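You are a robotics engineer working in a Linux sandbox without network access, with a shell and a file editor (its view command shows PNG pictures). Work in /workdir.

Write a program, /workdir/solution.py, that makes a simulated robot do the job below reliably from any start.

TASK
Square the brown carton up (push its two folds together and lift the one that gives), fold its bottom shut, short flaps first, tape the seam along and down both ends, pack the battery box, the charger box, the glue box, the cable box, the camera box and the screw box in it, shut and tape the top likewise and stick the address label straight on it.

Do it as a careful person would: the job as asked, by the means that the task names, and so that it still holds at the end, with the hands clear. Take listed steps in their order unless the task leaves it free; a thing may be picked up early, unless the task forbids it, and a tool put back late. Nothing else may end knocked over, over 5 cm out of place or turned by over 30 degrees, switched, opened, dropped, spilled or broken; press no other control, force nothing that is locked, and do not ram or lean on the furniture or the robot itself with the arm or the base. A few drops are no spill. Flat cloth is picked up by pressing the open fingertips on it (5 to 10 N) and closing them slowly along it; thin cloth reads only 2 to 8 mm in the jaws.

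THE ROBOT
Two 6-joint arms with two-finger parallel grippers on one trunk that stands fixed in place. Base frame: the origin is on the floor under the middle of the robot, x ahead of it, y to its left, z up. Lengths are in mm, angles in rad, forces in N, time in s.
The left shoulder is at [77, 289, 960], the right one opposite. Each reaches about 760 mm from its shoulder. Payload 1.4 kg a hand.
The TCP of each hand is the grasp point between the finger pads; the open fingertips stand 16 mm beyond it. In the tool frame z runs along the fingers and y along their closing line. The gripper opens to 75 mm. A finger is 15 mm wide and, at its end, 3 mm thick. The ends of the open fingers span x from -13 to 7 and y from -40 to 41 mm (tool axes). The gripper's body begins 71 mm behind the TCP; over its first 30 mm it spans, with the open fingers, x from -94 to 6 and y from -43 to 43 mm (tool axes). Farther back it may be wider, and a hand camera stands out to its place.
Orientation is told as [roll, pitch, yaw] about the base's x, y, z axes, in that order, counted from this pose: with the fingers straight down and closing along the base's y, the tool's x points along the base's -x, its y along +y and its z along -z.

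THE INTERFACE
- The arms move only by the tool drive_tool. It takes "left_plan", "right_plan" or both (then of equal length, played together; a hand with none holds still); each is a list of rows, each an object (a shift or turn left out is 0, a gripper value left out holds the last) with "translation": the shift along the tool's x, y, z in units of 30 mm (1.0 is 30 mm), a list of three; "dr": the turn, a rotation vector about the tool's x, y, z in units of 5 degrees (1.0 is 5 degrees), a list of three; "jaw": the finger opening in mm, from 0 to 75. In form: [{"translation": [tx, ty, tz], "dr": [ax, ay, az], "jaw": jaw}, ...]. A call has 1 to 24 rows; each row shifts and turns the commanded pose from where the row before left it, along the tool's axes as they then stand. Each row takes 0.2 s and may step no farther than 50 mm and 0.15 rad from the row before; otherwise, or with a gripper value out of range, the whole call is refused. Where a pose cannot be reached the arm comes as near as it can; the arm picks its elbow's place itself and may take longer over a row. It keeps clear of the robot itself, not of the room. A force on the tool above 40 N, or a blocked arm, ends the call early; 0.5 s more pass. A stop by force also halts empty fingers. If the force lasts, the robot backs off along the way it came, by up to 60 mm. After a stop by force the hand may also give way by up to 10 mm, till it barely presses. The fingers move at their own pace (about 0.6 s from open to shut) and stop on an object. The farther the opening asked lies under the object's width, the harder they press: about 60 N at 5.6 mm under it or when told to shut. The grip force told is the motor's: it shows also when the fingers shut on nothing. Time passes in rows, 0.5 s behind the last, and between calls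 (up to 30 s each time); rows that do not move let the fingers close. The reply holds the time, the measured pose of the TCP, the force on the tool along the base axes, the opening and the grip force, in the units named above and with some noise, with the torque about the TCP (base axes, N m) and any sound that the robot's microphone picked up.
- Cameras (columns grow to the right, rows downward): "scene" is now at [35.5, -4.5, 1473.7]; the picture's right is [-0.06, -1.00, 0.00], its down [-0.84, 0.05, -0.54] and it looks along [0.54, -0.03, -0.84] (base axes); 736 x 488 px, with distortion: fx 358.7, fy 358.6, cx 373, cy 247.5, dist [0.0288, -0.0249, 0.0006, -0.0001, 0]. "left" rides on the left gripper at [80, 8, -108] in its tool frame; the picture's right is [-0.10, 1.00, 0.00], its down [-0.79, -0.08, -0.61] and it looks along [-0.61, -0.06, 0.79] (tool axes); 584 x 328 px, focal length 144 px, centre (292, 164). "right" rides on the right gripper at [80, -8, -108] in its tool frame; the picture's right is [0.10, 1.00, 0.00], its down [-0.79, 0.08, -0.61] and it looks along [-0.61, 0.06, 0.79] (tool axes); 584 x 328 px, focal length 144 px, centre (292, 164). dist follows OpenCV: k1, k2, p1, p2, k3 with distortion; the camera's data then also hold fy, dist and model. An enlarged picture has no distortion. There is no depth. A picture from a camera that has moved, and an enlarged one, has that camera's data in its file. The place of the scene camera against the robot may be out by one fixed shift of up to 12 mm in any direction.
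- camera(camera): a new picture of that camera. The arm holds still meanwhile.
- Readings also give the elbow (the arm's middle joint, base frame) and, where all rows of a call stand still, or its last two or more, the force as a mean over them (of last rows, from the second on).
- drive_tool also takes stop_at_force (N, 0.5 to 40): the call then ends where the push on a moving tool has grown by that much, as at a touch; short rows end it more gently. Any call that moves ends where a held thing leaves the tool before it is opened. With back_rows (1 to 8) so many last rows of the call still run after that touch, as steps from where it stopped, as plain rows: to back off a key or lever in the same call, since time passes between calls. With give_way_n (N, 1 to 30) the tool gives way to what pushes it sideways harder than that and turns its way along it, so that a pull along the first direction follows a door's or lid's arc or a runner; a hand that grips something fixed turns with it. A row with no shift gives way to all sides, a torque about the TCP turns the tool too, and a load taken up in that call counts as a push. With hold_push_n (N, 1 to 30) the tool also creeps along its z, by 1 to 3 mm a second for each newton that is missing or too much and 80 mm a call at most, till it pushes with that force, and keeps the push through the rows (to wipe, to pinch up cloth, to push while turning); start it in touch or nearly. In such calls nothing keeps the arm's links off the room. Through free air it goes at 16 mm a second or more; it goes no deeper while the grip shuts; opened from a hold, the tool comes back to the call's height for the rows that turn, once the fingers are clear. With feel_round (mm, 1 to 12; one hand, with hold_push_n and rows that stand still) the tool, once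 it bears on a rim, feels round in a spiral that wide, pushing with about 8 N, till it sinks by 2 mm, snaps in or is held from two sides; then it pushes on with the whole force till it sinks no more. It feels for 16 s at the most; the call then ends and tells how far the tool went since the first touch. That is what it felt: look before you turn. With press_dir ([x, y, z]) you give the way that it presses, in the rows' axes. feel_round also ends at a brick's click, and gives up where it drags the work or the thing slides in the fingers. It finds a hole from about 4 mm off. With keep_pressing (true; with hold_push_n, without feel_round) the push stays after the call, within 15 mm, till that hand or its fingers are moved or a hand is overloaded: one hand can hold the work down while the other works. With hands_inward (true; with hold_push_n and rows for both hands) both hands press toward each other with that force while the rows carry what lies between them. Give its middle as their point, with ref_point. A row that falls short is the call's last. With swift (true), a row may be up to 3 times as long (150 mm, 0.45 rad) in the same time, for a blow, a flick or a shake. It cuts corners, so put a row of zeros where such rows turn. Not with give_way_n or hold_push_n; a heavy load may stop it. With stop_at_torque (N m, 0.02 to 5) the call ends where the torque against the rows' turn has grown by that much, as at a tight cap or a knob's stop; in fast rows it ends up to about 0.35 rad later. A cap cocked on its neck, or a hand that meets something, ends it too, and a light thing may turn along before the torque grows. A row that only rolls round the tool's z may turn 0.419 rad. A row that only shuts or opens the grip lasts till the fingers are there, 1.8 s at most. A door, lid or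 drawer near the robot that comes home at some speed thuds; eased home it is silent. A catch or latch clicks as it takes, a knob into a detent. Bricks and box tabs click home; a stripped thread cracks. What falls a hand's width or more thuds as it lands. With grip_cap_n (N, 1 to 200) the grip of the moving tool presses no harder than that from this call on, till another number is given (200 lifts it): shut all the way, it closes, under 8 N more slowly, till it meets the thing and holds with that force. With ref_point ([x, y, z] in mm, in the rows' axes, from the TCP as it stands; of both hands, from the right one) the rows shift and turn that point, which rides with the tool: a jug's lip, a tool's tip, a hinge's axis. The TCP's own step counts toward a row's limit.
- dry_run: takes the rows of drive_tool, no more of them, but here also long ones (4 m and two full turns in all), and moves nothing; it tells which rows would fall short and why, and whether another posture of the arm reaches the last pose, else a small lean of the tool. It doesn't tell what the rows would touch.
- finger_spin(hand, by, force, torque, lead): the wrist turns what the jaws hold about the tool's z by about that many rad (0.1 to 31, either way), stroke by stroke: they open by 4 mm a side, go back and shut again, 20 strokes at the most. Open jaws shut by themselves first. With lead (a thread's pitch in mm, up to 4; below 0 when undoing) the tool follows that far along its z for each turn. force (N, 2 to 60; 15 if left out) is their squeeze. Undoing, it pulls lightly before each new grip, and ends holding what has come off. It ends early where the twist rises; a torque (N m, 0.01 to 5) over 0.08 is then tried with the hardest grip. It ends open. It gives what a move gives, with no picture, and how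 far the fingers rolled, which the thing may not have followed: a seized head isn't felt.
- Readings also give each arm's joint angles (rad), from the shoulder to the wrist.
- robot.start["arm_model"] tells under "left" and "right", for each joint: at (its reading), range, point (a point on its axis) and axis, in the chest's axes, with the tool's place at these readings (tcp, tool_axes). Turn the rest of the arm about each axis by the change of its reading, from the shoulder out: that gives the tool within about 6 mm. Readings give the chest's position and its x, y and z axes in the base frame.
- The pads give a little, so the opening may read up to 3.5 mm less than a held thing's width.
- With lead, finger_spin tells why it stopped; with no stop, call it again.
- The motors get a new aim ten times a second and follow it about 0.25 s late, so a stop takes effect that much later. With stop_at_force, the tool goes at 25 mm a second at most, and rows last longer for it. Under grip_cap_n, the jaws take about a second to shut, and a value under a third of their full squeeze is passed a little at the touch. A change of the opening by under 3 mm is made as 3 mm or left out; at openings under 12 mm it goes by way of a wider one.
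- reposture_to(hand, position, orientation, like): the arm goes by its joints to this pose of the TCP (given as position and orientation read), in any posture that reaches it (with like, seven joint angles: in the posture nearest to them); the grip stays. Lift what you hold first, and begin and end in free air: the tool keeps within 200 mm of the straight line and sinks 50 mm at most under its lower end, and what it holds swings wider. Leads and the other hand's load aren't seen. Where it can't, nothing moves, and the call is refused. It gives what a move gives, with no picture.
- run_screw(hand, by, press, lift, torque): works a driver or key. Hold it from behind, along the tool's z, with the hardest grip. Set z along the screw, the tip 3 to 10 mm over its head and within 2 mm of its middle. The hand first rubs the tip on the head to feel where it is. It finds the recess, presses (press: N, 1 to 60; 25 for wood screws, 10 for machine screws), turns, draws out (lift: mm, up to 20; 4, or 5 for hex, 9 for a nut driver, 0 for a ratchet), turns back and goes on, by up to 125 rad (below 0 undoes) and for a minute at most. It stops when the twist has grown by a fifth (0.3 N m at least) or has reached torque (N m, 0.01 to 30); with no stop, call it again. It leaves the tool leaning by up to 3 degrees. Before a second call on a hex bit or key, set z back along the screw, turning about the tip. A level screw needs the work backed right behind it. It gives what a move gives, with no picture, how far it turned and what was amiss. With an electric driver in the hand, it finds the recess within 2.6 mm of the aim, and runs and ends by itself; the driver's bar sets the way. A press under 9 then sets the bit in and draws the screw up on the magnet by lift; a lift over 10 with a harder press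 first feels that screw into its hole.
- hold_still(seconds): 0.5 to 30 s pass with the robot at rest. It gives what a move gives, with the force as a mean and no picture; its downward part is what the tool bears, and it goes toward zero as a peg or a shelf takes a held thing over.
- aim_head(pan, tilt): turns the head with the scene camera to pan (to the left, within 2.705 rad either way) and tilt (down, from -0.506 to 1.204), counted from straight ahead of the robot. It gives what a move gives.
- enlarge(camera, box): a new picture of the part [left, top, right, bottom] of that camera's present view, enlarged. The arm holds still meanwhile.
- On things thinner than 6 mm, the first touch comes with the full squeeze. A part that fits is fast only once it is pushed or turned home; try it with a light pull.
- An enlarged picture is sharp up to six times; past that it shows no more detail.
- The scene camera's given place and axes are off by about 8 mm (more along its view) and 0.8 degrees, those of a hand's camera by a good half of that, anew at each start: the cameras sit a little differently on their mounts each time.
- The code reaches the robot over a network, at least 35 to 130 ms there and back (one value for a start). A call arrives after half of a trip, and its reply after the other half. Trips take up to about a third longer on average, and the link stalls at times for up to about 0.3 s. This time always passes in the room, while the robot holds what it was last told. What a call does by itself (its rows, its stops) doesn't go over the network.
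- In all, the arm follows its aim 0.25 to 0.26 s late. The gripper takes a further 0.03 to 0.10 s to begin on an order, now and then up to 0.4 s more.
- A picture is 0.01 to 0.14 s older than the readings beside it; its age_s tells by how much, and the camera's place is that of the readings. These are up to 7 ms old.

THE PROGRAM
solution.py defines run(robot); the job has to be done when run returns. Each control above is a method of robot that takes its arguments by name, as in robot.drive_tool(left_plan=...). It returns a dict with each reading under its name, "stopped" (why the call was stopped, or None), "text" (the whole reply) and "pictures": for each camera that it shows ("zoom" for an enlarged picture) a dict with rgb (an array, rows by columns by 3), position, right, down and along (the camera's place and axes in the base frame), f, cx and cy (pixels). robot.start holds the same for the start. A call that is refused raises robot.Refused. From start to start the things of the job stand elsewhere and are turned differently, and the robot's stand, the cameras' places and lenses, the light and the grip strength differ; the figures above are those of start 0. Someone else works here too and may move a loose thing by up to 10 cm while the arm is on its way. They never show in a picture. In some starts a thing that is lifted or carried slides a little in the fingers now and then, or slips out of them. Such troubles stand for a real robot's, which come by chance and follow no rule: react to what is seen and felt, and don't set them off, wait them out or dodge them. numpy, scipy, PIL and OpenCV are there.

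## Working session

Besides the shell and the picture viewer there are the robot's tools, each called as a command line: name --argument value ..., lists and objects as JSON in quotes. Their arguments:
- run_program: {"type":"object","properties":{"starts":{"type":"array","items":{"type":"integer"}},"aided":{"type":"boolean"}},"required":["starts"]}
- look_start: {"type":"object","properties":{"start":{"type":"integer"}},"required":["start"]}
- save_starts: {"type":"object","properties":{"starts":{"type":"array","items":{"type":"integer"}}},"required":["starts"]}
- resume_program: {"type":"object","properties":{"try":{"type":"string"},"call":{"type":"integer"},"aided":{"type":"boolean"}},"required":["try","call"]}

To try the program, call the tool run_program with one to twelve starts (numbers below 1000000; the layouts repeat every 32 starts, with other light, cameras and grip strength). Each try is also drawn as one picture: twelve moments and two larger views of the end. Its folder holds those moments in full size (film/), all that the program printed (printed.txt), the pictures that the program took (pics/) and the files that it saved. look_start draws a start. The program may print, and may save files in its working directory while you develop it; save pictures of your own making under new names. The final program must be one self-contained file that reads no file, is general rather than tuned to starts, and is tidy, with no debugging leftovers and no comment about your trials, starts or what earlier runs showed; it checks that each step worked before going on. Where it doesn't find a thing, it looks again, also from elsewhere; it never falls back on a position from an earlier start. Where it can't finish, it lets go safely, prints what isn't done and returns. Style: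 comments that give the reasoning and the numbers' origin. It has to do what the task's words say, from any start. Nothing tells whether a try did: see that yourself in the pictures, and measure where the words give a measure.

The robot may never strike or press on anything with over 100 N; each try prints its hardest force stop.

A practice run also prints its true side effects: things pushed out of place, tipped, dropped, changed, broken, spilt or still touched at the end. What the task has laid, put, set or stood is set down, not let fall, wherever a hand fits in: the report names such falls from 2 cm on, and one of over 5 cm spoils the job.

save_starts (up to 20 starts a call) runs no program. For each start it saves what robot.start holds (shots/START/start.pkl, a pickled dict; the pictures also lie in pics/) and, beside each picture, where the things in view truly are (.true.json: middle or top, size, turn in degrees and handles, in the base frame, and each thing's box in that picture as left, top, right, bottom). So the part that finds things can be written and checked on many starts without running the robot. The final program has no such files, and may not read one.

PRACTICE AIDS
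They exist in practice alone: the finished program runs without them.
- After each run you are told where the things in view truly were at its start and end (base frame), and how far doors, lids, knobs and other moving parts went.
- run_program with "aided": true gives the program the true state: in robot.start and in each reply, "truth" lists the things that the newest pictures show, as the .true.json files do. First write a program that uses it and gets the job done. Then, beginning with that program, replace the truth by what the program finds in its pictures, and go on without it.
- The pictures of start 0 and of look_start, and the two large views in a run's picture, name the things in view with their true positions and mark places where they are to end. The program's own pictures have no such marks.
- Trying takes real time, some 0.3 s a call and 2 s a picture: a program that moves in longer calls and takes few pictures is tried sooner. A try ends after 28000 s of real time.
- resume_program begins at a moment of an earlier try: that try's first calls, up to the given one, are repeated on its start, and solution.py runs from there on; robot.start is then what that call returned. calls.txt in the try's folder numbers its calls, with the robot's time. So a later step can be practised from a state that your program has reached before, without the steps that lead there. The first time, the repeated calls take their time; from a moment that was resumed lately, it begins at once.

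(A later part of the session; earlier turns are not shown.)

```bash
cd /workdir && cat src/job.py | sed -n 1,420p
```

```text
# ---------------------------------------------------------------- the job

class Job:
    def __init__(self, robot):
        self.robot, self.arms = robot, Arms(robot)
        self.scene = Scene(robot, self.arms)
        self.world, self.plan = self.scene.world, None
        self.held, self.packed, self.gun_home = {}, set(), None

    @property
    def carton(self):
        return self.world["carton"]

    @property
    def tipped(self):
        return round(self.carton[TIPPED])

    def expect(self, entries, values):
        """Note what a move should have done to the carton, so that the next look seeks it there."""
        state = self.carton.copy()
        state[entries] = values
        self.world["carton"] = state

    def flaps(self, short):
        """The entries of the state for the short or the long flaps that are uppermost."""
        return np.array([0, 2]) + (4 if self.tipped == 1 else 8) + (0 if short else 1)

    def check_carton(self, *others):
        """Look at the carton with the arms out of the way; one that holds the gun is aside already."""
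        self.scene.rest(*(hand for hand in HANDS if hand == "left" or hand not in self.held))
        self.scene.see_carton(*others)

    def confirm_carton(self):
        """Someone may have moved it while the hands were on their way."""
        before = self.carton
        if not self.scene.locate("carton", [self.scene.look_closer("carton")], (8, 8, 3), play=15) or distance(before, self.carton) > 12:
            raise Failed("the carton is not where it was")
        self.world["carton"] = before

    # ---- taking and putting

    def holds(self, hand):
        """Whether the hand still has its load; a lost one is forgotten."""
        if hand in self.held and self.held[hand][0] != "label" and self.arms.width(hand) < 10:
            print(f"the {self.held[hand][0]} has slipped out")
            self.forget(hand)
        return hand in self.held

    def forget(self, hand):
        arm = self.arms.arm[hand]
        arm.load, arm.point, arm.carried = (0.0, np.zeros(3)), TIP, EMPTY
        self.held.pop(hand, None)

    def note_grip(self, hand, name, grasp):
        arm, held = self.arms.arm[hand], inverse(grasp)
        self.held[hand] = name, grasp
        self.scene.on_table.discard(name)
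        if name == "gun":
            arm.load, arm.carried = (GUN_WEIGHT, held[0] + held[1] @ GUN_BALANCE), gun_balls(held)
        else:
            arm.carried = box_balls(name, held)

    def best_grasp(self, name, grasps):
        blocks = self.scene.blocks(name)
        return best_of(grasps, lambda grasp: self.plan.grasp_room(name, self.world[name], grasp, blocks))

    def take(self, name, grasp):
        """Pick a thing up. False if it has been moved, so that the grasp must be chosen anew."""
        arms, scene, hand = self.arms, self.scene, hand_for(name)
        planned, width = compose(frame_of(name, self.world[name]), grasp), width_in(name, grasp)
        jaw = best_of((width + 24, width + 14), lambda jaw: 2 * scene.room(hand, planned, scene.blocks(name), jaw=jaw))[0]
        scene.go(hand, shifted(planned, 55 * Z), jaw=min(jaw, 75))
        if not scene.locate(name, [scene.look(hand)], play=15):
            scene.rest(hand)
            scene.find(name)
            return False
        pose = compose(frame_of(name, self.world[name]), grasp)
        if np.any(np.array(apart(pose, planned)) > (12, 8)):
            return False
        arms.line(hand, shifted(pose, 28 * Z), step=15)
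        arms.settle(hand, tries=3)
        arms.line(hand, pose, step=8)
        arms.settle(hand, within=3, tries=1)
        # The fingers centre the thing between them; any other miss stays in the grasp.
        miss = pose[1].T @ (arms.pose(hand)[0] - pose[0]) * (1, 0, 1)
        arms.grip(hand, 0, grip_cap_n=200 if name == "gun" else 40)
        if not 10 < arms.grip(hand, 0) < width + 8:
            arms.grip(hand, min(jaw, 75))
            arms.shift(hand, 55 * Z, step=15)
            raise Failed(f"the fingers did not close on the {name}")
        self.note_grip(hand, name, shifted(grasp, grasp[1] @ miss))
        arms.shift(hand, 55 * Z, step=12)
        return self.holds(hand)

    def set_down(self, hand, pose, opening):
        """From just above to 2 mm lower than the pose, so that the load stands before the fingers open."""
        self.arms.line(hand, shifted(pose, -2 * Z), step=4)
        if not self.holds(hand):
            raise Failed("the load was lost on the way")
        self.forget(hand)
        self.arms.grip(hand, min(self.arms.width(hand) + opening, 75), grip_cap_n=200)

    def put(self, hand, place):
        name, grasp = self.held[hand]
        pose = compose(frame_of(name, place), grasp)
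        self.scene.go(hand, shifted(pose, 55 * Z))
        self.arms.line(hand, shifted(pose, 14 * Z), step=12)
        self.arms.settle(hand, within=2.5, tries=2)
        self.set_down(hand, pose, 16)
        self.world[name] = np.array(place[:3])
        self.scene.on_table.add(name)
        self.arms.shift(hand, 55 * Z, step=15)
        self.scene.locate(name, [self.scene.look(hand)], play=15)

    def draw_in(self, name):
        """A box that is too far off to grasp is drawn toward the shoulder by a fingertip that presses on it."""
        arms, scene, blocks = self.arms, self.scene, self.scene.blocks(name)
        (start, K), up = frame_of(name, self.world[name]), BOXES[name][2] * Z
        facing = heading(start - vec(60, 300, 0))

        def stops(length, aside, lean, roll):
            way = [start - t * length * turn(Z, facing + aside) @ X for t in (0, 0.33, 0.67, 1)]
            return way, [tip_at(point + up, leaning(facing, lean, 0, roll)) for point in way]

        def rating(option):
            way, poses = stops(*option)
            return min(*(gap(box_balls(name, (point, K)), blocks) / 8 for point in way[1:]), *(scene.room("left", pose, blocks) for pose in poses))

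        option, mark = best_of(itertools.product((100, 70, 45), (0, 25, -25, 50, -50), (40, 50, 58), (70, -70)), rating)
        if mark < -0.3:
            raise Failed(f"the {name} lies out of reach")
        poses = stops(*option)[1]
        scene.go("left", shifted(poses[0], 40 * Z), jaw=0)
        arms.line("left", shifted(poses[0], 12 * Z), step=12)
        arms.settle("left", within=2.5, tries=2)
        arms.bear("left", poses[0], -4.5 * Z, step=4)
        arms.shift("left", poses[-1][0] - poses[0][0], step=8)
        arms.shift("left", 35 * Z, push=0 * Z, step=9)
        self.world[name] = np.r_[stops(*option)[0][-1][:2], self.world[name][2]]
        if not scene.locate(name, [scene.look("left")], (15, 15, 15)):
            scene.on_table.discard(name)

    def refind(self, name):
        """Seek a thing that is neither in a hand nor known to be on the table."""
        if name not in self.scene.on_table and not self.holds(hand_for(name)):
            self.scene.rest()
            self.scene.find(name)

    def park(self, name):
        """Move a box or the gun out of the way of the work, if possible to where it can be taken upright."""
        hand = hand_for(name)
        for _ in range(6):
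            self.refind(name)
            if self.holds(hand):
                return self.put(hand, self.plan.parking(*self.held[hand])[0])
            grasps, blocks = grasps_for(name), self.scene.blocks(name)
            marks = [min(self.plan.grasp_room(name, self.world[name], grasp, blocks), 0.6) for grasp in grasps]
            likely = [grasps[k] for k in np.argsort(np.negative(marks), kind="stable")[:4] if marks[k] > 0]
            if likely:
                self.take(name, best_of(likely, lambda grasp: 0.4 + self.plan.parking(name, grasp)[1])[0])
            elif name in BOXES:
                self.draw_in(name)
        raise Failed(f"the {name} could not be picked up")

    def fetch(self, name):
        """Take a box or the gun with the upright grasp that its use needs."""
        for _ in range(5):
            self.refind(name)
            if self.holds(hand_for(name)):
                return
            grasp, mark = self.best_grasp(name, grasps_for(name, upright=True))
            if mark < 0.1:
                self.park(name)
            else:
                self.take(name, grasp)
        raise Failed(f"the {name} could not be picked up")

    # ---- getting ready

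    def look_round(self):
        self.arms.start_afresh()
        self.scene.survey()
        self.plan, self.gun_home = Plan(self.scene), self.world["gun"].copy()

    def make_room(self):
        """Things in the way go first, the leftmost before the others; then the boxes that cannot be taken upright."""
        for name, _ in list(self.held.values()):
            self.park(name)
        for limit, names in ((0, ("gun", *BOXES)), (0.6, BOXES)):
            for name in sorted(names, key=lambda name: -self.world[name][1]):
                self.refind(name)
                if self.plan.out_of_the_way(name, self.world[name]) < limit:
                    self.park(name)

    def see_flat(self):
        self.scene.rest()
        if not self.scene.locate("carton", [self.scene.look_closer("carton")], play=40):
            self.scene.find("carton")
            self.scene.turn_right_way_round(self.scene.look_closer("carton"))

    def slide_flat(self, end):
        """Two fingertips press on the flat carton, 4 N each, and take it along."""
        arms, start = self.arms, self.carton[:3]
        across, blocks = turn(Z, -(start[2] + wrap(end[2] - start[2]) / 2)) @ Y, self.scene.blocks("carton")

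        def poses(hand, option):
            spot = vec(0, -HALF_WIDE, TABLE + 2 * CARD) + SIDE[hand] * option[0] * across
            way = [local(flat_between(start, end, t), *spot) for t in np.linspace(0, 1, 5)]
            facing = heading(way[2] - vec(60, 300 * SIDE[hand], 0))
            return [tip_at(point, leaning(facing, option[1], 0, 60 * SIDE[hand])) for point in way]

        def rating(hand, option):
            return min(self.scene.room(hand, pose, blocks, (0, 0, -4)) for pose in poses(hand, option)[::2])

        spreads = (150, 110) if abs(across[1]) > 0.8 else (110,)
        ways = both(lambda hand: poses(hand, best_of(itertools.product(spreads, (15, 30, 45, 0, 55)), functools.partial(rating, hand))[0]))
        for hand in HANDS:
            self.scene.go(hand, shifted(ways[hand][0], 35 * Z), jaw=0)
        arms.together(lambda hand: shifted(ways[hand][0], 12 * Z), step=12)
        arms.together(lambda hand: ways[hand][0], lambda hand: -4 * Z, step=4)
        slip = both(lambda hand: (arms.spot(hand) - arms.spot(hand, ways[hand][0])) * (1, 1, 0))
        arms.follow(both(lambda hand: [shifted(pose, slip[hand]) for pose in ways[hand][1:]]), step=8)
        for _ in range(2):
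            # Friction holds the soft arms back: they go on by what they lack.
            lack = both(lambda hand: (arms.spot(hand, ways[hand][-1]) + slip[hand] - arms.spot(hand)) * (1, 1, 0))
            arms.together(lambda hand: shifted(arms.goal(hand), 0.8 * lack[hand]), step=6)
        arms.together(lambda hand: shifted(arms.goal(hand), -arms.lag(hand) * (1, 1, 0)))
        arms.together(lambda hand: shifted(arms.goal(hand), 35 * Z), lambda hand: 0 * Z, step=9)
        self.expect(slice(3), end)

    def lay_ready(self):
        """Drag the flat carton to the squaring place, 30 degrees at most at a time."""
        self.see_flat()
        stops = self.plan.drag_route(self.carton[:3]) if distance(self.carton, self.plan.squaring) > 12 else []
        for stop in stops:
            for _ in range(8):
                if distance(self.carton, stop) < (12 if stop is stops[-1] else 25):
                    break
                self.slide_flat(flat_between(self.carton, stop, 30 / max(30, abs(wrap(stop[2] - self.carton[2])))))
                self.see_flat()
            else:
                raise Failed("the flat carton does not follow the fingers")

    # ---- squaring up

    def hold_ledge(self):
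        """The lower layer's flap juts 4 mm beyond the upper one's, with a gap between them: the left fingertip feels
        for the table, goes into that gap and holds the lower layer down."""
        arms, scene = self.arms, self.scene
        arms.arm["left"].point = TIP_CORNER
        scene.go("left", ledge_pose(self.carton, -150, TABLE + 30), jaw=0, but=["carton"] if self.carton[WALLS] < 10 else ())
        if not scene.locate("carton", [scene.look("left")], (4, 4, 1), play=10):
            raise Failed("the carton is not where it was")
        place = self.carton[:3]
        arms.line("left", ledge_pose(place, -150, TABLE + 10), step=10)
        arms.settle("left")
        arms.line("left", ledge_pose(place, -150, TABLE - 5), step=4)
        table = arms.spot("left")[2]
        for ahead in (-146, -129):
            arms.line("left", ledge_pose(place, ahead, table + 6), step=4)
            arms.settle("left", within=1, tries=3)
        arms.line("left", ledge_pose(place, -129, table + 3), push=turn(Z, place[2]) @ LEDGE_PUSH, rows=5)

    def raise_wall(self, place, angles, table, force=1.5):
        push = turn(Z, place[2]) @ vec(0, sin(angles[-1] + 30), cos(angles[-1])) * force
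        self.arms.follow({"right": [lifting_pose(place, angle, table) for angle in angles]}, push={"right": push}, step=6)

    def square_once(self):
        arms, scene, table = self.arms, self.scene, TABLE + 2.5
        self.hold_ledge()
        place, walls, K = self.carton[:3], self.carton[WALLS], turn(Z, self.carton[2])
        if walls < 25:
            beside = shifted(lifting_pose(place, 0), -K @ Y * 17)
            scene.go("right", shifted(beside, 30 * Z), jaw=0, but=["carton"])
            arms.line("right", shifted(beside, 10 * Z), step=10)
            arms.settle("right", within=2, tries=2)
            arms.line("right", shifted(beside, -3 * Z), push=-4 * Z, step=4)
            table = arms.spot("right")[2]
            arms.line("right", tip_at(local(place, -35, -286, table), beside[1]), push=K @ vec(0, 5, -4), step=3)
            self.raise_wall(place, (3, 6, 10), table, 3)
            self.raise_wall(place, (15, 20, 30, 40), table)
            self.expect(WALLS, 38)
            if not scene.locate("carton", [scene.look_closer("carton")], (8, 8, 3, 10)) or self.carton[WALLS] < 20:
                self.raise_wall(place, (30, 20, 10, 3), table, 0)
                self.expect(WALLS, 2)
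                raise Failed("the right fold did not give")
            walls = 40
        else:
            walls = max(walls - 25, 20)
            scene.go("right", shifted(lifting_pose(place, walls), -K @ Y * 40), jaw=0, but=["carton"])
        # The creases spring back by a third, and less the longer they are held: so the walls go as far as they can.
        self.raise_wall(place, np.linspace(walls, 90, 6), table)
        self.raise_wall(place, (105, 120, 135, 148), table)
        arms.hold(8)
        self.raise_wall(place, (135, 120, 105, 90, 75, 60), table, 0)
        arms.shift("right", K @ vec(0, -50, 20))
        arms.line("left", arms.goal("left"), push=0 * Z, rows=3)
        arms.shift("left", K @ vec(-20, 0, 35), step=10)
        self.expect(WALLS, 88)

    def square_up(self):
        for _ in range(4):
            if self.carton[WALLS] < 25:
                self.expect(WALLS, 2)
                self.lay_ready()
            self.square_once()
            self.arms.arm["left"].point = TIP
            self.check_carton(*(np.r_[self.carton[:3], walls, self.carton[4:]] for walls in (55, 5)))
            if self.carton[WALLS] > 85:
                self.plan.keep_out = self.plan.keep_out_when_square
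                return
        raise Failed("the walls spring back")

    # ---- moving the carton

    def carry(self, way_from):
        """Both fingertips squeeze the end walls and take the carton through the stops that way_from gives."""
        arms, way = self.arms, way_from(self.carton)
        leans, mark = self.plan.pokes(way, self.scene.blocks("carton"))
        if mark < -0.6:
            raise Failed("the hands cannot get at the carton's ends")

        def go(stop, off=0.0, squeeze=0.0, lift=0.0, **options):
            arms.together(lambda hand: poke_pose(hand, stop, leans[hand], off),
                          lambda hand: turn(Z, stop[1]) @ Y * -SIDE[hand] * squeeze + lift * Z, **options)

        for hand in HANDS:
            self.scene.go(hand, poke_pose(hand, way[0], leans[hand], 40), jaw=0)
        if not self.scene.locate("carton", [self.scene.look(hand) for hand in HANDS], (8, 8, 3, 3), play=15):
            raise Failed("the carton is not where it was")
        way = way_from(self.carton)
        go(way[0], 17)
        arms.settle(*HANDS, within=2, tries=2)
        go(way[0], 2, step=5)
        go(way[0], squeeze=squeeze_for(way), rows=4)
        if abs(np.linalg.norm(arms.spot("left") - arms.spot("right")) - 2 * (HALF_LONG + CARD)) > 15:
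            raise Failed("the fingertips are not on the end walls")
        lift = (1.5 + 0.8 * len(self.packed)) / 2
        for stop in way[1:]:
            go(stop, squeeze=squeeze_for(way), lift=0 if stop is way[-1] else lift, step=10, swing=3)
        go(way[-1], rows=4)
        go(way[-1], 40, step=8)

    def move_to(self, place):
        for _ in range(3):
            if distance(self.carton, place) < 14:
                return
            self.carry(lambda start: moving_way(start, place, self.tipped))
            self.expect(slice(3), place)
            self.check_carton()
        raise Failed("the carton does not go where it should")

    def tip_till(self, tipped):
        self.check_carton()
        for _ in range(5):
            if self.tipped == tipped:
                return
            self.move_to(self.plan.tipping)
            before = self.carton
            self.carry(lambda start: tipping_way(start, self.plan.tipping, self.tipped))
            self.expect([0, 1, 2, TIPPED], (*self.plan.tipping, self.tipped + 1))
            self.check_carton(before)
        raise Failed("the carton does not tip over")

    # ---- flaps

    def fold(self, pose_of, normal_of, angles, force, most):
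        """Both fingertips follow their flaps; each pushes the harder the more its flap lags."""
        arms, forces = self.arms, both(lambda hand: force)
        for last, angle in zip(angles, angles[1:]):
            for via in ((last + angle) / 2, angle, angle):
                arms.follow(both(lambda hand: [pose_of(hand, via), pose_of(hand, angle)]), step=9,
                            push=both(lambda hand: forces[hand] * normal_of(hand, angle)))
                lags = both(lambda hand: arms.lag(hand) @ normal_of(hand, angle))
                forces = both(lambda hand: np.clip(forces[hand] + 0.2 * lags[hand], 1, most))
                if max(lags.values()) < 8:
                    break
            if max(lags.values()) > 25:
                raise Failed("a flap does not give")

    def come_to_flaps(self, pose_of, normal_of, angle):
        for hand in HANDS:
            self.scene.go(hand, shifted(pose_of(hand, angle, 18), 35 * Z), jaw=0)
        self.confirm_carton()
        self.arms.together(lambda hand: pose_of(hand, angle, 18), step=12)
        self.arms.settle(*HANDS, within=2.5, tries=2)
        self.arms.together(lambda hand: pose_of(hand, angle), lambda hand: 2 * normal_of(hand, angle), step=6)

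    def fold_short_flaps(self):
        """They stay shut only after they have been bent far in and held there."""
        arms, place, top, entries = self.arms, self.carton[:3], TOP[self.tipped], self.flaps(short=True)

        def pose_of(hand, angle, off=3.0):
            return short_flap_pose(hand, place, top, angle, off)

        def normal_of(hand, angle):
            return turn(Z, place[2]) @ vec(0, -SIDE[hand] * cos(angle), -sin(angle))

        first = min(0, *self.carton[entries])
        self.come_to_flaps(pose_of, normal_of, first)
        self.fold(pose_of, normal_of, (first, 20, 40, 60, 90, 120, 140, 155), 3, 4)
        arms.hold(4)
        arms.follow(both(lambda hand: [pose_of(hand, angle) for angle in (130, 100, 70, 50)]), push=both(lambda hand: 0 * Z), step=10)
        arms.together(lambda hand: shifted(arms.goal(hand), 75 * Z - 30 * normal_of(hand, 0)), step=20)
        self.expect(entries, 88)
        self.check_carton()

    def crease_long_flaps(self):
        """Held shut for a while, they spring back to about 53 degrees: near enough for one hand to shut both."""
        arms, place, top, entries = self.arms, self.carton[:3], TOP[self.tipped], self.flaps(short=False)

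        def pose_of(hand, angle, off=3.0):
            return long_flap_pose(hand, place, top, angle, off)

        def normal_of(hand, angle):
            return turn(Z, place[2]) @ vec(SIDE[hand] * cos(angle), 0, -sin(angle))

        first = min(self.carton[entries]) - 3
```

```bash
cd /workdir && sed -n 420,720p src/job.py
```

```text
        first = min(self.carton[entries]) - 3
        self.come_to_flaps(pose_of, normal_of, first)
        self.fold(pose_of, normal_of, np.linspace(first, 90, 7), 5, 8)
        arms.together(lambda hand: pose_of(hand, 90), lambda hand: -9 * Z, rows=2)
        arms.hold(7)
        away = both(lambda hand: turn(Z, place[2]) @ Y * SIDE[hand])
        arms.together(lambda hand: pose_of(hand, 90), lambda hand: 0 * Z, rows=2)
        arms.follow(both(lambda hand: [pose_of(hand, 70), pose_of(hand, 50, 8), pose_of(hand, 30, 15),
                                       shifted(pose_of(hand, 30, 15), 150 * away[hand] + 30 * Z)]), step=12)
        self.expect(entries, 53)
        self.check_carton()
        if min(self.carton[entries]) < 30:
            raise Failed("a long flap springs back too far")

    def fold_flaps(self):
        """A short flap that stands a few degrees too high jams the long ones, so a second try begins with it too."""
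        self.check_carton()
        self.move_to(self.plan.tipping if self.tipped == 1 else self.plan.packing)
        if self.carton[self.flaps(short=False)].max() < 25:
            self.fold_short_flaps()
        self.crease_long_flaps()

    # ---- tape

    def see_gun_in_hand(self):
        if not self.holds("right"):
            raise Failed("the tape gun was lost")
        views = [self.scene.look("right"), self.scene.look_closer("slip")]
        if not self.scene.locate("slip", views, (3, 1, 3, 2, 6, 3), play=15):
            raise Failed("the tape gun does not sit in the hand as it should")
        held = gun_in_hand(self.world["slip"])
        self.note_grip("right", "gun", inverse(held))
        self.arms.arm["right"].point = held[0] + held[1] @ ROLLER
        return held

    def shut_long_flaps(self, place, top):
        """The open left fingers come down astride the seam and close in as the flaps go down."""
        arms, K = self.arms, turn(Z, place[2])
        arms.arm["left"].point = TIP_CORNER
        self.scene.go("left", straddle_pose(place, top, 75), jaw=75)
        self.confirm_carton()
        arms.settle("left", within=2, tries=2)
        arms.line("left", straddle_pose(place, top, 44), step=10, jaw=68)
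        if self.carton[self.flaps(short=False)].min() < 80:
            for above, jaw, force in ((32, 58, 5), (18, 48, 9)):
                arms.line("left", straddle_pose(place, top, above), push=-force * Z, step=6, jaw=jaw, rows=2)
        arms.bear("left", straddle_pose(place, top, 0), K @ PIN_PUSH, step=6, jaw=42)
        if arms.spot("left")[2] > top + 13:
            raise Failed("the long flaps do not go down")
        self.expect(self.flaps(short=False), 90)

    def lay_tape(self):
        """Up the far right end wall, along the seam and down the other end, never leaving the card: tape holds only
        where the roller has pressed it, and is cut as soon as it is pulled off the card. The soft hold lets the
        carton slide a little, so both edges are found by feel. True if tape was heard to unroll on both walls."""
        arms, scene, place, top = self.arms, self.scene, self.carton[:3], TOP[self.tipped]
        K, held, aside = turn(Z, place[2]), inverse(self.held["right"][1]), 0.0

        def roll(along, height, pitch, push=(0, 0), step=7):
            nonlocal aside
            arms.line("right", taping_pose(place, held, along, height, pitch, aside), push=K @ vec(0, *push), step=step, swing=4)
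            if not self.holds("right"):
                raise Failed("the tape gun was lost")
            off, along, height = K.T @ (arms.spot("right") - vec(*place[:2], 0))
            aside = np.clip(aside - 0.5 * off, -14, 14)
            return along, height

        scene.go("right", taping_pose(place, held, -190, top - 20, 25))
        self.shut_long_flaps(place, top)
        roll(-160, top - 55, 25, step=15)
        held = self.see_gun_in_hand()
        roll(-150, top - 55, 25)
        arms.settle("right", within=3)
        arms.heard = ""
        wall, _ = roll(-135, top - 55, 25, (4, 0))
        wall, _ = roll(wall, top - 55, 25, (4, 0))
        wall, _ = roll(wall, top - 12, 25, (4, 1))
        for up in range(-6, 24, 4):
            along, _ = roll(wall, top + up, 25, (4, 1))
            if along > wall + 10:
                break
        first_leg = "rip" in arms.heard
        _, height = roll(along + 8, top + 12, 22, (1, -4))
        for along in (70, 105):
            _, height = roll(wall + along, height, 20, (1, -6))
        # The tape now holds the flaps; the left hand makes way and holds the carton by the far flap.
        arms.shift("left", 40 * Z, push=0 * Z, step=10)
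        arms.arm["left"].point = TIP
        scene.go("left", pin_pose(place, top, 30), jaw=0, but=["carton"])
        arms.bear("left", pin_pose(place, top, -4), PIN_PUSH[2] * Z, step=6)
        for along, pitch in ((140, 10), (175, 0), (205, -25), (235, -50)):
            _, height = roll(wall + along, height, pitch, (1, -6))
        for beyond in range(245, 285, 4):
            along, lower = roll(wall + beyond, height, -55, (1, -4))
            if lower < height - 8:
                break
        arms.heard = ""
        along, _ = roll(along, lower - 5, -58, (-4, -1))
        along, _ = roll(along, top - 30, -58, (-4, -1))
        for down in (1, 3, 4):
            along, height = roll(along, top - 55, -58, (-4, -down))
            if height < top - 48:
                break
        last_leg = "rip" in arms.heard
        roll(along + 25, top - 55, -45)
        roll(along + 42, top - 58, -25)
        roll(along + 42, top + 55, -25, step=12)
        arms.shift("left", vec(0, 30, 40), push=0 * Z, step=12)
        self.expect(self.flaps(short=True), 90)
        return first_leg and last_leg

    def tape(self):
        self.check_carton()
        if self.holds("right") and distance(self.carton, self.plan.taping) > 14:
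            self.put("right", self.world["gun"])
        if not self.holds("right"):
            self.move_to(self.plan.taping)
            self.world["slip"] = np.zeros(6)
            self.fetch("gun")
            self.check_carton()
        unrolled = self.lay_tape()
        self.scene.rest("left")
        self.put("right", self.world["gun"])
        self.check_carton()
        if not (self.scene.sees_tape(TOP[self.tipped]) and unrolled):
            raise Failed("the tape does not run along the seam and down both ends")

    # ---- packing

    def over_carton(self):
        """The left hand's pose above the open top."""
        return best_of((entry_pose(self.carton, lean) for lean in (12, 18, 24, 30)), lambda pose: self.scene.room("left", pose, []))[0]

    def pack(self, name):
        arms, scene = self.arms, self.scene
        if name in self.packed:
            return
        self.check_carton()
        if name not in scene.on_table and not self.holds("left"):
            # It has slipped out of the fingers, maybe over the carton.
            scene.go("left", self.over_carton())
            if scene.sees_inside(name):
                return self.packed.add(name)
        if self.holds("left") and distance(self.carton, self.plan.packing) > 14:
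            self.park(name)
        self.move_to(self.plan.packing)
        self.fetch(name)
        entry, inside = self.over_carton(), packing_pose(self.carton, name, self.held["left"][1])
        scene.go("left", entry)
        if not self.holds("left"):
            raise Failed("the load was lost on the way")
        self.confirm_carton()
        arms.settle("left", within=3, tries=2)
        arms.line("left", blend(entry, inside, 0.8), step=15)
        self.packed.add(name)
        arms.line("left", shifted(inside, 10 * Z), step=10)
        self.set_down("left", inside, 13)
        arms.line("left", blend(inside, entry, 0.2), step=8)
        arms.line("left", entry, step=20)
        if not scene.sees_inside(name):
            scene.rest()
            if scene.seek(name):
                self.packed.remove(name)
                raise Failed("the box lies on the table")

    # ---- label

    def take_label(self):
        arms, scene, plan = self.arms, self.scene, self.plan
        self.check_carton()
        if not scene.locate("label", [scene.look_closer("label")], (8, 8, 3)):
            scene.find("label")
        if plan.labelling_needs(self.carton[:3])[1] < 0.5:
            self.move_to(plan.choose(places_near(self.carton, range(325, 461, 15), range(-20, -261, -20), range(0, 61, 15)), plan.labelling_needs))
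        place, grasp = self.world["label"], plan.label_grasp(self.carton)[0]
        scene.go("left", label_pose(place, -95, LABEL_HEIGHT + 10, *grasp), jaw=26)
        arms.line("left", label_pose(place, -75, LABEL_HEIGHT, *grasp), step=12)
        arms.settle("left")
        arms.line("left", label_pose(place, LABEL_GRIP, LABEL_HEIGHT, *grasp), step=6)
        arms.settle("left", tries=2)
        arms.grip("left", 0)
        self.held["left"] = "label", grasp[0]
        arms.follow({"left": [label_pose(place, LABEL_GRIP - back, LABEL_HEIGHT + up, *grasp) for back, up in ((10, 8), (30, 25), (60, 60), (100, 150))]}, step=7)
        # It hangs on from the fingertips, sagging a little.
        arms.arm["left"].carried = np.array([(0, 0.2 * grasp[0] / 90 * z, 16 + z, 38) for z in (30, 70)])

    def stick_label(self):
        arms, scene = self.arms, self.scene
        if not self.holds("left"):
            self.take_label()
        top, spot, roll = TOP[3], label_spot(self.carton), self.held["left"][1]
        scene.go("left", label_pose(spot, -11, top + 110, roll))
        arms.line("left", label_pose(spot, -11, top + 88, roll))
        arms.settle("left")
        arms.follow({"left": [label_pose(spot, along, top + up, roll) for along, up in ((-11, 70), (-21, 55), (-31, 35), (-39, 15), (-42, 5))]}, step=6)
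        arms.arm["left"].carried = EMPTY

        def dab(along, across, then=lambda: None):
            arms.line("right", dab_pose(spot, along, across, 12), step=15)
            arms.line("right", dab_pose(spot, along, across), push=-4 * Z, step=4)
            then()
            arms.line("right", dab_pose(spot, along, across, 12), push=0 * Z, step=6)

        def let_go():
            arms.grip("left", 14)
            arms.line("left", label_pose(spot, -85, top + 8, roll), step=5)
            self.forget("left")

        scene.go("right", dab_pose(spot, 42, 0, 40), jaw=0)
        dab(42, 0, let_go)
        arms.line("left", label_pose(spot, -130, top + 50, roll))
        scene.rest("left")
        for along, across in ((0, 0), (-42, 22), (-42, -22), (42, -22), (42, 22)):
            dab(along, across)
        arms.shift("right", 40 * Z)
        self.check_carton()
        self.world["label"] = np.r_[spot, top]
        if not scene.locate("label", [scene.look_closer("carton")]):
            raise Failed("the label is not on the carton")

    def return_gun(self):
        for _ in range(4):
            self.refind("gun")
            if self.holds("right"):
                self.put("right", self.gun_home)
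            # Well within the 50 mm and 30 degrees that are allowed.
            if np.linalg.norm((self.world["gun"] - self.gun_home)[:2]) < 25 and abs(wrap(self.world["gun"][2] - self.gun_home[2])) < 15:
                return
            blocks = self.scene.blocks("gun")
            self.take("gun", best_of(grasps_for("gun"), lambda grasp: min(self.plan.grasp_room("gun", state, grasp, blocks)
                                                                         for state in (self.world["gun"], self.gun_home)))[0])
        raise Failed("the tape gun could not be put back")

    # ---- the whole

    def free_hands(self):
        """Whatever is still held is laid down."""
        if self.holds("left") and self.held["left"][0] in BOXES:
            self.park(self.held["left"][0])
        self.scene.rest()

    def steps(self):
        def closing(end):
            return [(f"fold the {end} flaps", self.fold_flaps), (f"tape the {end}", self.tape)]

        return [("look round", self.look_round), ("make room", self.make_room), ("square the carton up", self.square_up),
                ("turn its bottom up", lambda: self.tip_till(1)), *closing("bottom"), ("stand it upright", lambda: self.tip_till(3)),
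                *((f"pack the {name} box", functools.partial(self.pack, name)) for name in BOXES),
                *closing("top"), ("stick the label on", self.stick_label)]

    def back_off(self):
        """Stop pushing, then draw the hands back along their fingers and up; out of the carton straight up."""
        arms = self.arms
        arms.together(arms.pose, lambda hand: 0 * Z, rows=3)
        for hand in HANDS:
            if not self.holds(hand):
                self.forget(hand)
            p, R = arms.goal(hand)
            if hand == "left" and self.tipped == 3 and p[2] < TOP[3] + 60 and gap(np.array([(*p, 0)]), [self.scene.block_of("carton")]) < -15 \
                    and self.carton[self.flaps(short=True)].max() < 45:
                arms.line(hand, self.over_carton(), step=12)
                continue
            options = [(p - back * R[:, 2] + up * Z, R) for back, up in ((35, 35), (0, 45), (40, 0), (0, 0))]
            if self.held.get(hand, "-")[0] == "gun" and abs(R[2, 2]) < 0.5:
                # The roller comes off an end wall first.
                outward = turn(Z, self.carton[2]) @ Y
                outward *= np.sign(outward @ (arms.spot(hand) - local(self.carton, 0, 0, 0)))
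                options = [(p + out * outward + up * Z, R) for out, up in ((25, 70), (0, 70), (0, 0))]
            arms.line(hand, best_of(options, lambda pose: 1 + self.scene.room(hand, pose, []))[0], step=12)

    def attempt(self, name, step):
        """Each step begins by looking, so after a mishap it can simply be begun again."""
        for _ in range(3):
            try:
                step()
                return True
            except (Failed, self.robot.Refused) as trouble:
                print(f"{name}: {trouble}")
            try:
                self.back_off()
            except (Failed, self.robot.Refused) as trouble:
                print(f"backing off: {trouble}")
        return False


def run(robot):
    job = Job(robot)
    steps = job.steps()
    while steps and job.attempt(*steps[0]):
        del steps[0]
    tidying = [("put the tape gun back", job.return_gun)] * (job.gun_home is not None) + [("clear the hands", job.free_hands)]
    steps += [step for step in tidying if not job.attempt(*step)]
    print("Not done: " + "; ".join(name for name, _ in steps) if steps else "The parcel is packed, taped and labelled.")
```

```bash
cd /workdir && cat src/core.py src/bot.py
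```

```text
import contextlib
import functools
import itertools
import math

import cv2
import numpy as np
from scipy.linalg import block_diag
from scipy.spatial.transform import Rotation

TABLE = 740.0
X, Y, Z = np.eye(3)
DOWN = np.diag([-1.0, 1.0, -1.0])
LEVEL = np.column_stack([-Z, Y, X])
HANDS = ("left", "right")
SIDE = {"left": 1.0, "right": -1.0}


def vec(*a):
    return np.array(a, float)


def both(of_hand):
    return {hand: of_hand(hand) for hand in HANDS}


def unit(v):
    return np.asarray(v, float) / np.linalg.norm(v)


def sin(degrees):
    return math.sin(math.radians(degrees))


def cos(degrees):
    return math.cos(math.radians(degrees))


def heading(v):
    return math.degrees(math.atan2(v[1], v[0]))


def turn(axis, degrees):
    return from_rotvec(axis * math.radians(degrees))


def rotvec(R):
    return Rotation.from_matrix(R).as_rotvec()


def from_rotvec(v):
    return cv2.Rodrigues(np.asarray(v, float))[0]


def leaning(yaw, forward, leftward, roll=0.0):
    """Fingers down, then leant forward and to the left of the heading yaw, then rolled about themselves."""
    return turn(Z, yaw) @ turn(Y, -forward) @ turn(X, leftward) @ DOWN @ turn(Z, roll)


def compose(pose, inner):
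    """A pose given in the frame of another."""
    return pose[0] + pose[1] @ inner[0], pose[1] @ inner[1]


def inverse(pose):
    return -pose[1].T @ pose[0], pose[1].T


def shifted(pose, by):
    return pose[0] + by, pose[1]


def wrap(degrees, period=360.0):
    return (degrees + period / 2) % period - period / 2


# The middle of the fingertips' ends, and their corner on the camera's side, in the tool frame.
TIP, TIP_CORNER = vec(-3, 0, 16), vec(7, 0, 16)
# Link lengths and joint ranges as robot.start["arm_model"] gives them.
UPPER, FORE, FORE_BEND = 264.0, math.hypot(245, 60), math.atan2(60, 245)
WRIST_LINK, TCP_FROM_WRIST = 74.0, vec(44.0, 0.0, 166.3)
LOW = np.array([-2.583, -1.536, 0.035, -1.536, 0.035, -2.059])
HIGH = np.array([3.019, 2.059, 3.054, 1.536, 3.107, 2.059])


def joints_for(hand, p, R):
    """The six joint angles that put the TCP at this pose, elbow up; None beyond the arm's length."""
    s = -SIDE[hand]
    w = p - R @ TCP_FROM_WRIST - vec(60, 300 * SIDE[hand], 960)
    yaw = math.atan2(w[1], w[0])
    M = from_rotvec(-yaw * Z) @ R
    z = M[:, 2]
    swing = math.asin(np.clip(z[1], -1, 1))
    best = None
    for flip in (0, 1):
        pitch = math.atan2(-z[2], z[0]) + flip * math.pi
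        sw = swing if not flip else wrap(math.pi - swing, 2 * math.pi)
        rest = (from_rotvec(pitch * Y) @ from_rotvec(sw * Z)).T @ M
        roll = math.atan2(rest[2, 1], rest[1, 1])
        r = math.hypot(w[0], w[1]) - 20 - WRIST_LINK * math.cos(pitch)
        h = w[2] + WRIST_LINK * math.sin(pitch)
        d = math.hypot(r, h)
        c = (d * d - UPPER ** 2 - FORE ** 2) / (2 * UPPER * FORE)
        if abs(c) > 1:
            continue
        bend = math.acos(c)
        shoulder = math.atan2(r, h) - math.atan2(FORE * math.sin(bend), UPPER + FORE * math.cos(bend))
        elbow = bend + FORE_BEND
        wrist = wrap(pitch - shoulder - elbow + math.pi / 2, 2 * math.pi)
        q = np.array([s * yaw, shoulder, elbow, wrist, math.pi / 2 - s * sw, s * roll])
        if best is None or slack(q) > slack(best):
            best = q
    return best


def slack(q):
    """Distance (rad) of the tightest joint from its end. An elbow within 0.4 rad of straight counts as at its end:
    there the readings no longer tell where the hand is."""
    if q is None:
        return -1.0
    return float(min((q - LOW).min(), (HIGH - q).min(), q[2] - FORE_BEND - 0.4))


def reach(hand, p, R):
    return slack(joints_for(hand, p, R))


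def pose_for(hand, q):
    s = -SIDE[hand]
    A = from_rotvec(s * q[0] * Z)
    pitch = q[1] + q[2] - math.pi / 2 + q[3]
    fore = q[1] + q[2] - FORE_BEND
    w = vec(20 + UPPER * math.sin(q[1]) + FORE * math.sin(fore) + WRIST_LINK * math.cos(pitch), 0,
            UPPER * math.cos(q[1]) + FORE * math.cos(fore) - WRIST_LINK * math.sin(pitch))
    R = A @ from_rotvec(pitch * Y) @ from_rotvec(s * (math.pi / 2 - q[4]) * Z) @ from_rotvec(s * q[5] * X) @ LEVEL
    return vec(60, 300 * SIDE[hand], 960) + A @ w + R @ TCP_FROM_WRIST, R


def read_pose(reply, hand):
    return np.array(reply[hand + "_position"], float), Rotation.from_euler("xyz", reply[hand + "_orientation"]).as_matrix() @ DOWN


def read_joints(reply, hand):
    return np.delete(np.array(reply[hand + "_joint angles"], float), 2)


def jacobian(hand, q):
    """Rows: TCP shift (m) and turn (rad) per rad of each joint."""
    p, R = pose_for(hand, q)
    cols = []
    for dq in np.eye(6) * 1e-5:
        p1, R1 = pose_for(hand, q + dq)
        cols.append(np.r_[(p1 - p) / 1000, rotvec(R1 @ R.T)] / 1e-5)
    return np.array(cols).T


class Failed(Exception):
    """A step could not be done; the text says which."""


def blend(a, b, t):
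    return a[0] + (b[0] - a[0]) * t, a[1] @ from_rotvec(rotvec(a[1].T @ b[1]) * t)


def apart(a, b):
    """Distance (mm) and angle (degrees) between two poses."""
    return float(np.linalg.norm(a[0] - b[0])), math.degrees(np.linalg.norm(rotvec(a[1].T @ b[1])))


# Each joint is a spring (N m per rad) with dry friction (the lag in rad at which it starts to move).
STIFFNESS = vec(80, 80, 80, 10, 10, 10)
EMPTY = np.zeros((0, 4))
TRIM_LIMIT = vec(20, 30, 30, 60, 60, 60) / 1000


def stiction(q):
    """The shoulder's friction grows with the load, that is with how far out the wrist is."""
    out = UPPER * math.sin(q[1]) + FORE * math.sin(q[1] + q[2] - FORE_BEND)
    return vec(4.5, 3.5 + 0.029 * abs(out), 9, 10, 9, 8) / 1000


class Arm:
    """One arm's wanted pose, and the command that makes the soft joints arrive there."""

    def __init__(self, hand, reply):
        self.hand = hand
        self.push = np.zeros(3)
        self.load = (0.0, np.zeros(3))
        self.point, self.carried = TIP, EMPTY
        self.zero, self.base = np.zeros(6), np.zeros(3)
        self.restart(reply)

    def place(self, q):
        """Where the tool truly is at these joint readings."""
        p, R = pose_for(self.hand, q + self.zero)
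        return p + self.base, R

    def joints(self, p, R):
        """The joint readings at which the tool truly has this pose."""
        q = joints_for(self.hand, p - self.base, R)
        return None if q is None else q - self.zero

    def calibrate(self, error):
        self.zero, self.base = np.radians(error[:6]), error[6:].copy()
        self.goal = self.place(self.q)

    def restart(self, reply):
        self.sent = read_pose(reply, self.hand)
        self.q = read_joints(reply, self.hand)
        self.goal = self.place(self.q)
        self.drag, self.trim, self.push = np.zeros(6), np.zeros((2, 6)), np.zeros(3)

    def lever(self, q, point):
        """Joint torques per newton along x, y and z at this point of the tool frame."""
        J = jacobian(self.hand, q)
        return J[:3].T + np.cross(J[3:].T, pose_for(self.hand, q)[1] @ point / 1000)

    def bend(self, q, push):
        """How far each joint's spring is wound up by the load and by a push at the working point. The robot takes an
        arm for blocked that stays 0.25 rad or 100 mm behind its command, so the push is kept a good way below that."""
        wound = self.lever(q, self.load[1])[:, 2] * self.load[0] / STIFFNESS if self.load[0] else np.zeros(6)
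        if np.any(push):
            pushing = self.lever(q, self.point) @ push / STIFFNESS
            wound += pushing / max(1, np.abs(pushing).max() / 0.18, apart(pose_for(self.hand, q), pose_for(self.hand, q + pushing))[0] / 80)
        return wound

    def lead(self):
        """How far each joint's command runs ahead for friction; trim corrects it for either way."""
        return self.drag * stiction(self.q) + (self.trim[0] * (1 - self.drag) + self.trim[1] * (1 + self.drag)) / 2

    def command(self, pose, push):
        q = self.joints(*pose)
        if q is None:
            raise Failed(f"the {self.hand} hand cannot reach {np.round(pose[0])}")
        self.drag = np.clip(self.drag + (q - self.q) / 0.003, -1, 1)
        self.goal, self.q, self.push = pose, q, push
        return pose_for(self.hand, np.clip(q + self.lead() + self.bend(q, push), LOW + 0.004, HIGH - 0.004))


class Arms:
    """Both arms, driven through absolute poses (position, orientation matrix) in the base frame."""

    def __init__(self, robot):
        self.robot = robot
        self.reply, self.heard = robot.start, ""
        self.arm = {h: Arm(h, robot.start) for h in HANDS}

    def start_afresh(self):
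        """The rows count from the commanded pose, which a stop leaves only roughly known. A move by the joints to
        where the hand is (a little off, if that is too near the robot's stand) makes it known again."""
        for hand, arm in self.arm.items():
            p, R = read_pose(self.reply, hand)
            for away in (0, 15, 40):
                with contextlib.suppress(self.robot.Refused):
                    self.reply = self.robot.reposture_to(hand=hand, position=(p + away * unit(X + Z)).tolist(),
                                                         orientation=self.reply[hand + "_orientation"], like=self.reply[hand + "_joint angles"])
                    p = p + away * unit(X + Z)
                    break
            arm.restart(self.reply)
            arm.sent = p, R

    def pose(self, hand):
        return self.arm[hand].place(read_joints(self.reply, hand))

    def reach(self, hand, pose):
        return slack(self.arm[hand].joints(*pose))

    def goal(self, hand):
        return self.arm[hand].goal

    def width(self, hand):
        return float(self.reply[hand + "_width"])

    def lag(self, hand):
        """How far the working point is short of its goal."""
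        return self.spot(hand, self.goal(hand)) - self.spot(hand)

    def play(self, paths, jaw=None, push=None, **options):
        """One pose a row for each hand, while the push (N) ramps to the given one."""
        count = len(next(iter(paths.values())))
        ramps = {h: (self.arm[h].push, np.array((push or {}).get(h, self.arm[h].push), float)) for h in paths}
        commands = [{h: self.arm[h].sent for h in paths}]
        for i in range(count):
            a = commands[-1]
            b = {h: self.arm[h].command(paths[h][i], f0 + (f1 - f0) * (i + 1) / count) for h, (f0, f1) in ramps.items()}
            # A row may be 50 mm and 8.6 degrees at most.
            n = max(1, *(math.ceil(max(d / 48, t / 8.4)) for d, t in (apart(a[h], b[h]) for h in paths)))
            commands += [{h: blend(a[h], b[h], (k + 1) / n) for h in paths} for k in range(n)]
        for first in range(0, len(commands) - 1, 24):
            self.send(commands[first:first + 25], jaw or {}, options)

    def send(self, commands, jaw, options):
        """One call, from the first of these commands through the others."""
        plans = {}
        for hand in commands[0]:
            steps = [compose(inverse(a[hand]), b[hand]) for a, b in zip(commands, commands[1:])]
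            plans[hand + "_plan"] = [{"translation": (p / 30).tolist(), "dr": (np.degrees(rotvec(R)) / 5).tolist()} for p, R in steps]
            if hand in jaw:
                plans[hand + "_plan"][0]["jaw"] = float(jaw[hand])
            self.arm[hand].sent = commands[-1][hand]
        self.reply = self.robot.drive_tool(**plans, **options)
        self.heard += " ".join(str(value) for key, value in self.reply.items() if "sound" in key or "heard" in key)
        trouble = self.reply["stopped"] or " ".join(str(value) for key, value in self.reply.items() if "out of reach" in key)
        if trouble:
            self.start_afresh()
            raise Failed(f"a move was cut short ({trouble})")

    def follow(self, ways, step=30.0, swing=7.0, rows=1, **options):
        """Go straight from pose to pose, at most step mm and swing degrees a row; hands keep in step."""
        paths = {h: [] for h in ways}
        last = {h: self.goal(h) for h in ways}
        for i in range(len(next(iter(ways.values())))):
            n = max(rows, *(math.ceil(max(d / step, t / swing) - 1e-6) for d, t in (apart(last[h], w[i]) for h, w in ways.items())))
            for h, w in ways.items():
                paths[h] += [blend(last[h], w[i], (k + 1) / n) for k in range(n)]
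                last[h] = w[i]
        self.play(paths, **options)

    def line(self, hand, pose, jaw=None, push=None, **options):
        self.follow({hand: [pose]}, jaw=None if jaw is None else {hand: jaw},
                    push=None if push is None else {hand: push}, **options)

    def together(self, pose_of, push_of=None, **options):
        """Both hands go straight to their poses; pose and push are functions of the hand."""
        self.follow(both(lambda hand: [pose_of(hand)]), push=push_of and both(push_of), **options)

    def shift(self, hand, by, **options):
        self.line(hand, shifted(self.goal(hand), by), **options)

    def arc(self, hand, stops, pace=1.0):
        """The poses, a row apart, as the joints turn evenly from one of these joint readings to the next."""
        path = []
        for a, b in zip(stops, stops[1:]):
            for n in itertools.count(max(1, int(np.abs(b - a).max() / 0.15))):
                leg = [self.arm[hand].place(a + (b - a) * k / n) for k in range(n + 1)]
                if all(d < 38 * pace and t < 7.2 * pace for d, t in map(apart, leg, leg[1:])):
                    break
            path += leg[1:]
        return path

    def settle(self, *hands, within=1.5, tries=4):
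        """In free air: lead each joint on by what it still lacks."""
        for _ in range(tries):
            off = [h for h in hands if np.any(np.array(apart(self.pose(h), self.goal(h))) > (within, max(0.6, within / 2)))]
            if not off:
                return
            for hand in off:
                arm = self.arm[hand]
                lack = arm.q - read_joints(self.reply, hand)
                lack[np.abs(lack) < (0.0015, 0.0015, 0.0015, 0.003, 0.003, 0.005)] = 0
                arm.trim = np.clip(arm.trim + lack * np.array([arm.drag < -0.9, arm.drag > 0.9]), -TRIM_LIMIT, TRIM_LIMIT)
                arm.drag = np.where(lack != 0, np.sign(lack), arm.drag)
            self.play({h: [self.goal(h)] for h in off})

    def spot(self, hand, pose=None):
        """Where the working point (fingertip, roller) is, now or at the given pose."""
        p, R = pose or self.pose(hand)
        return p + R @ self.arm[hand].point

    def bear(self, hand, pose, push, **options):
        """Press down on something. The goal then goes to the height at which the hand has come to rest, so that it
        presses with just that push."""
        self.line(hand, pose, push=push, **options)
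        for _ in range(2):
            self.shift(hand, -np.clip(self.lag(hand)[2], -8, 8) * Z, rows=2)

    def hold(self, seconds):
        self.reply = self.robot.hold_still(seconds=seconds)

    def grip(self, hand, jaw, **options):
        self.play({hand: [self.goal(hand)]}, jaw={hand: jaw}, **options)
        return self.width(hand)
```

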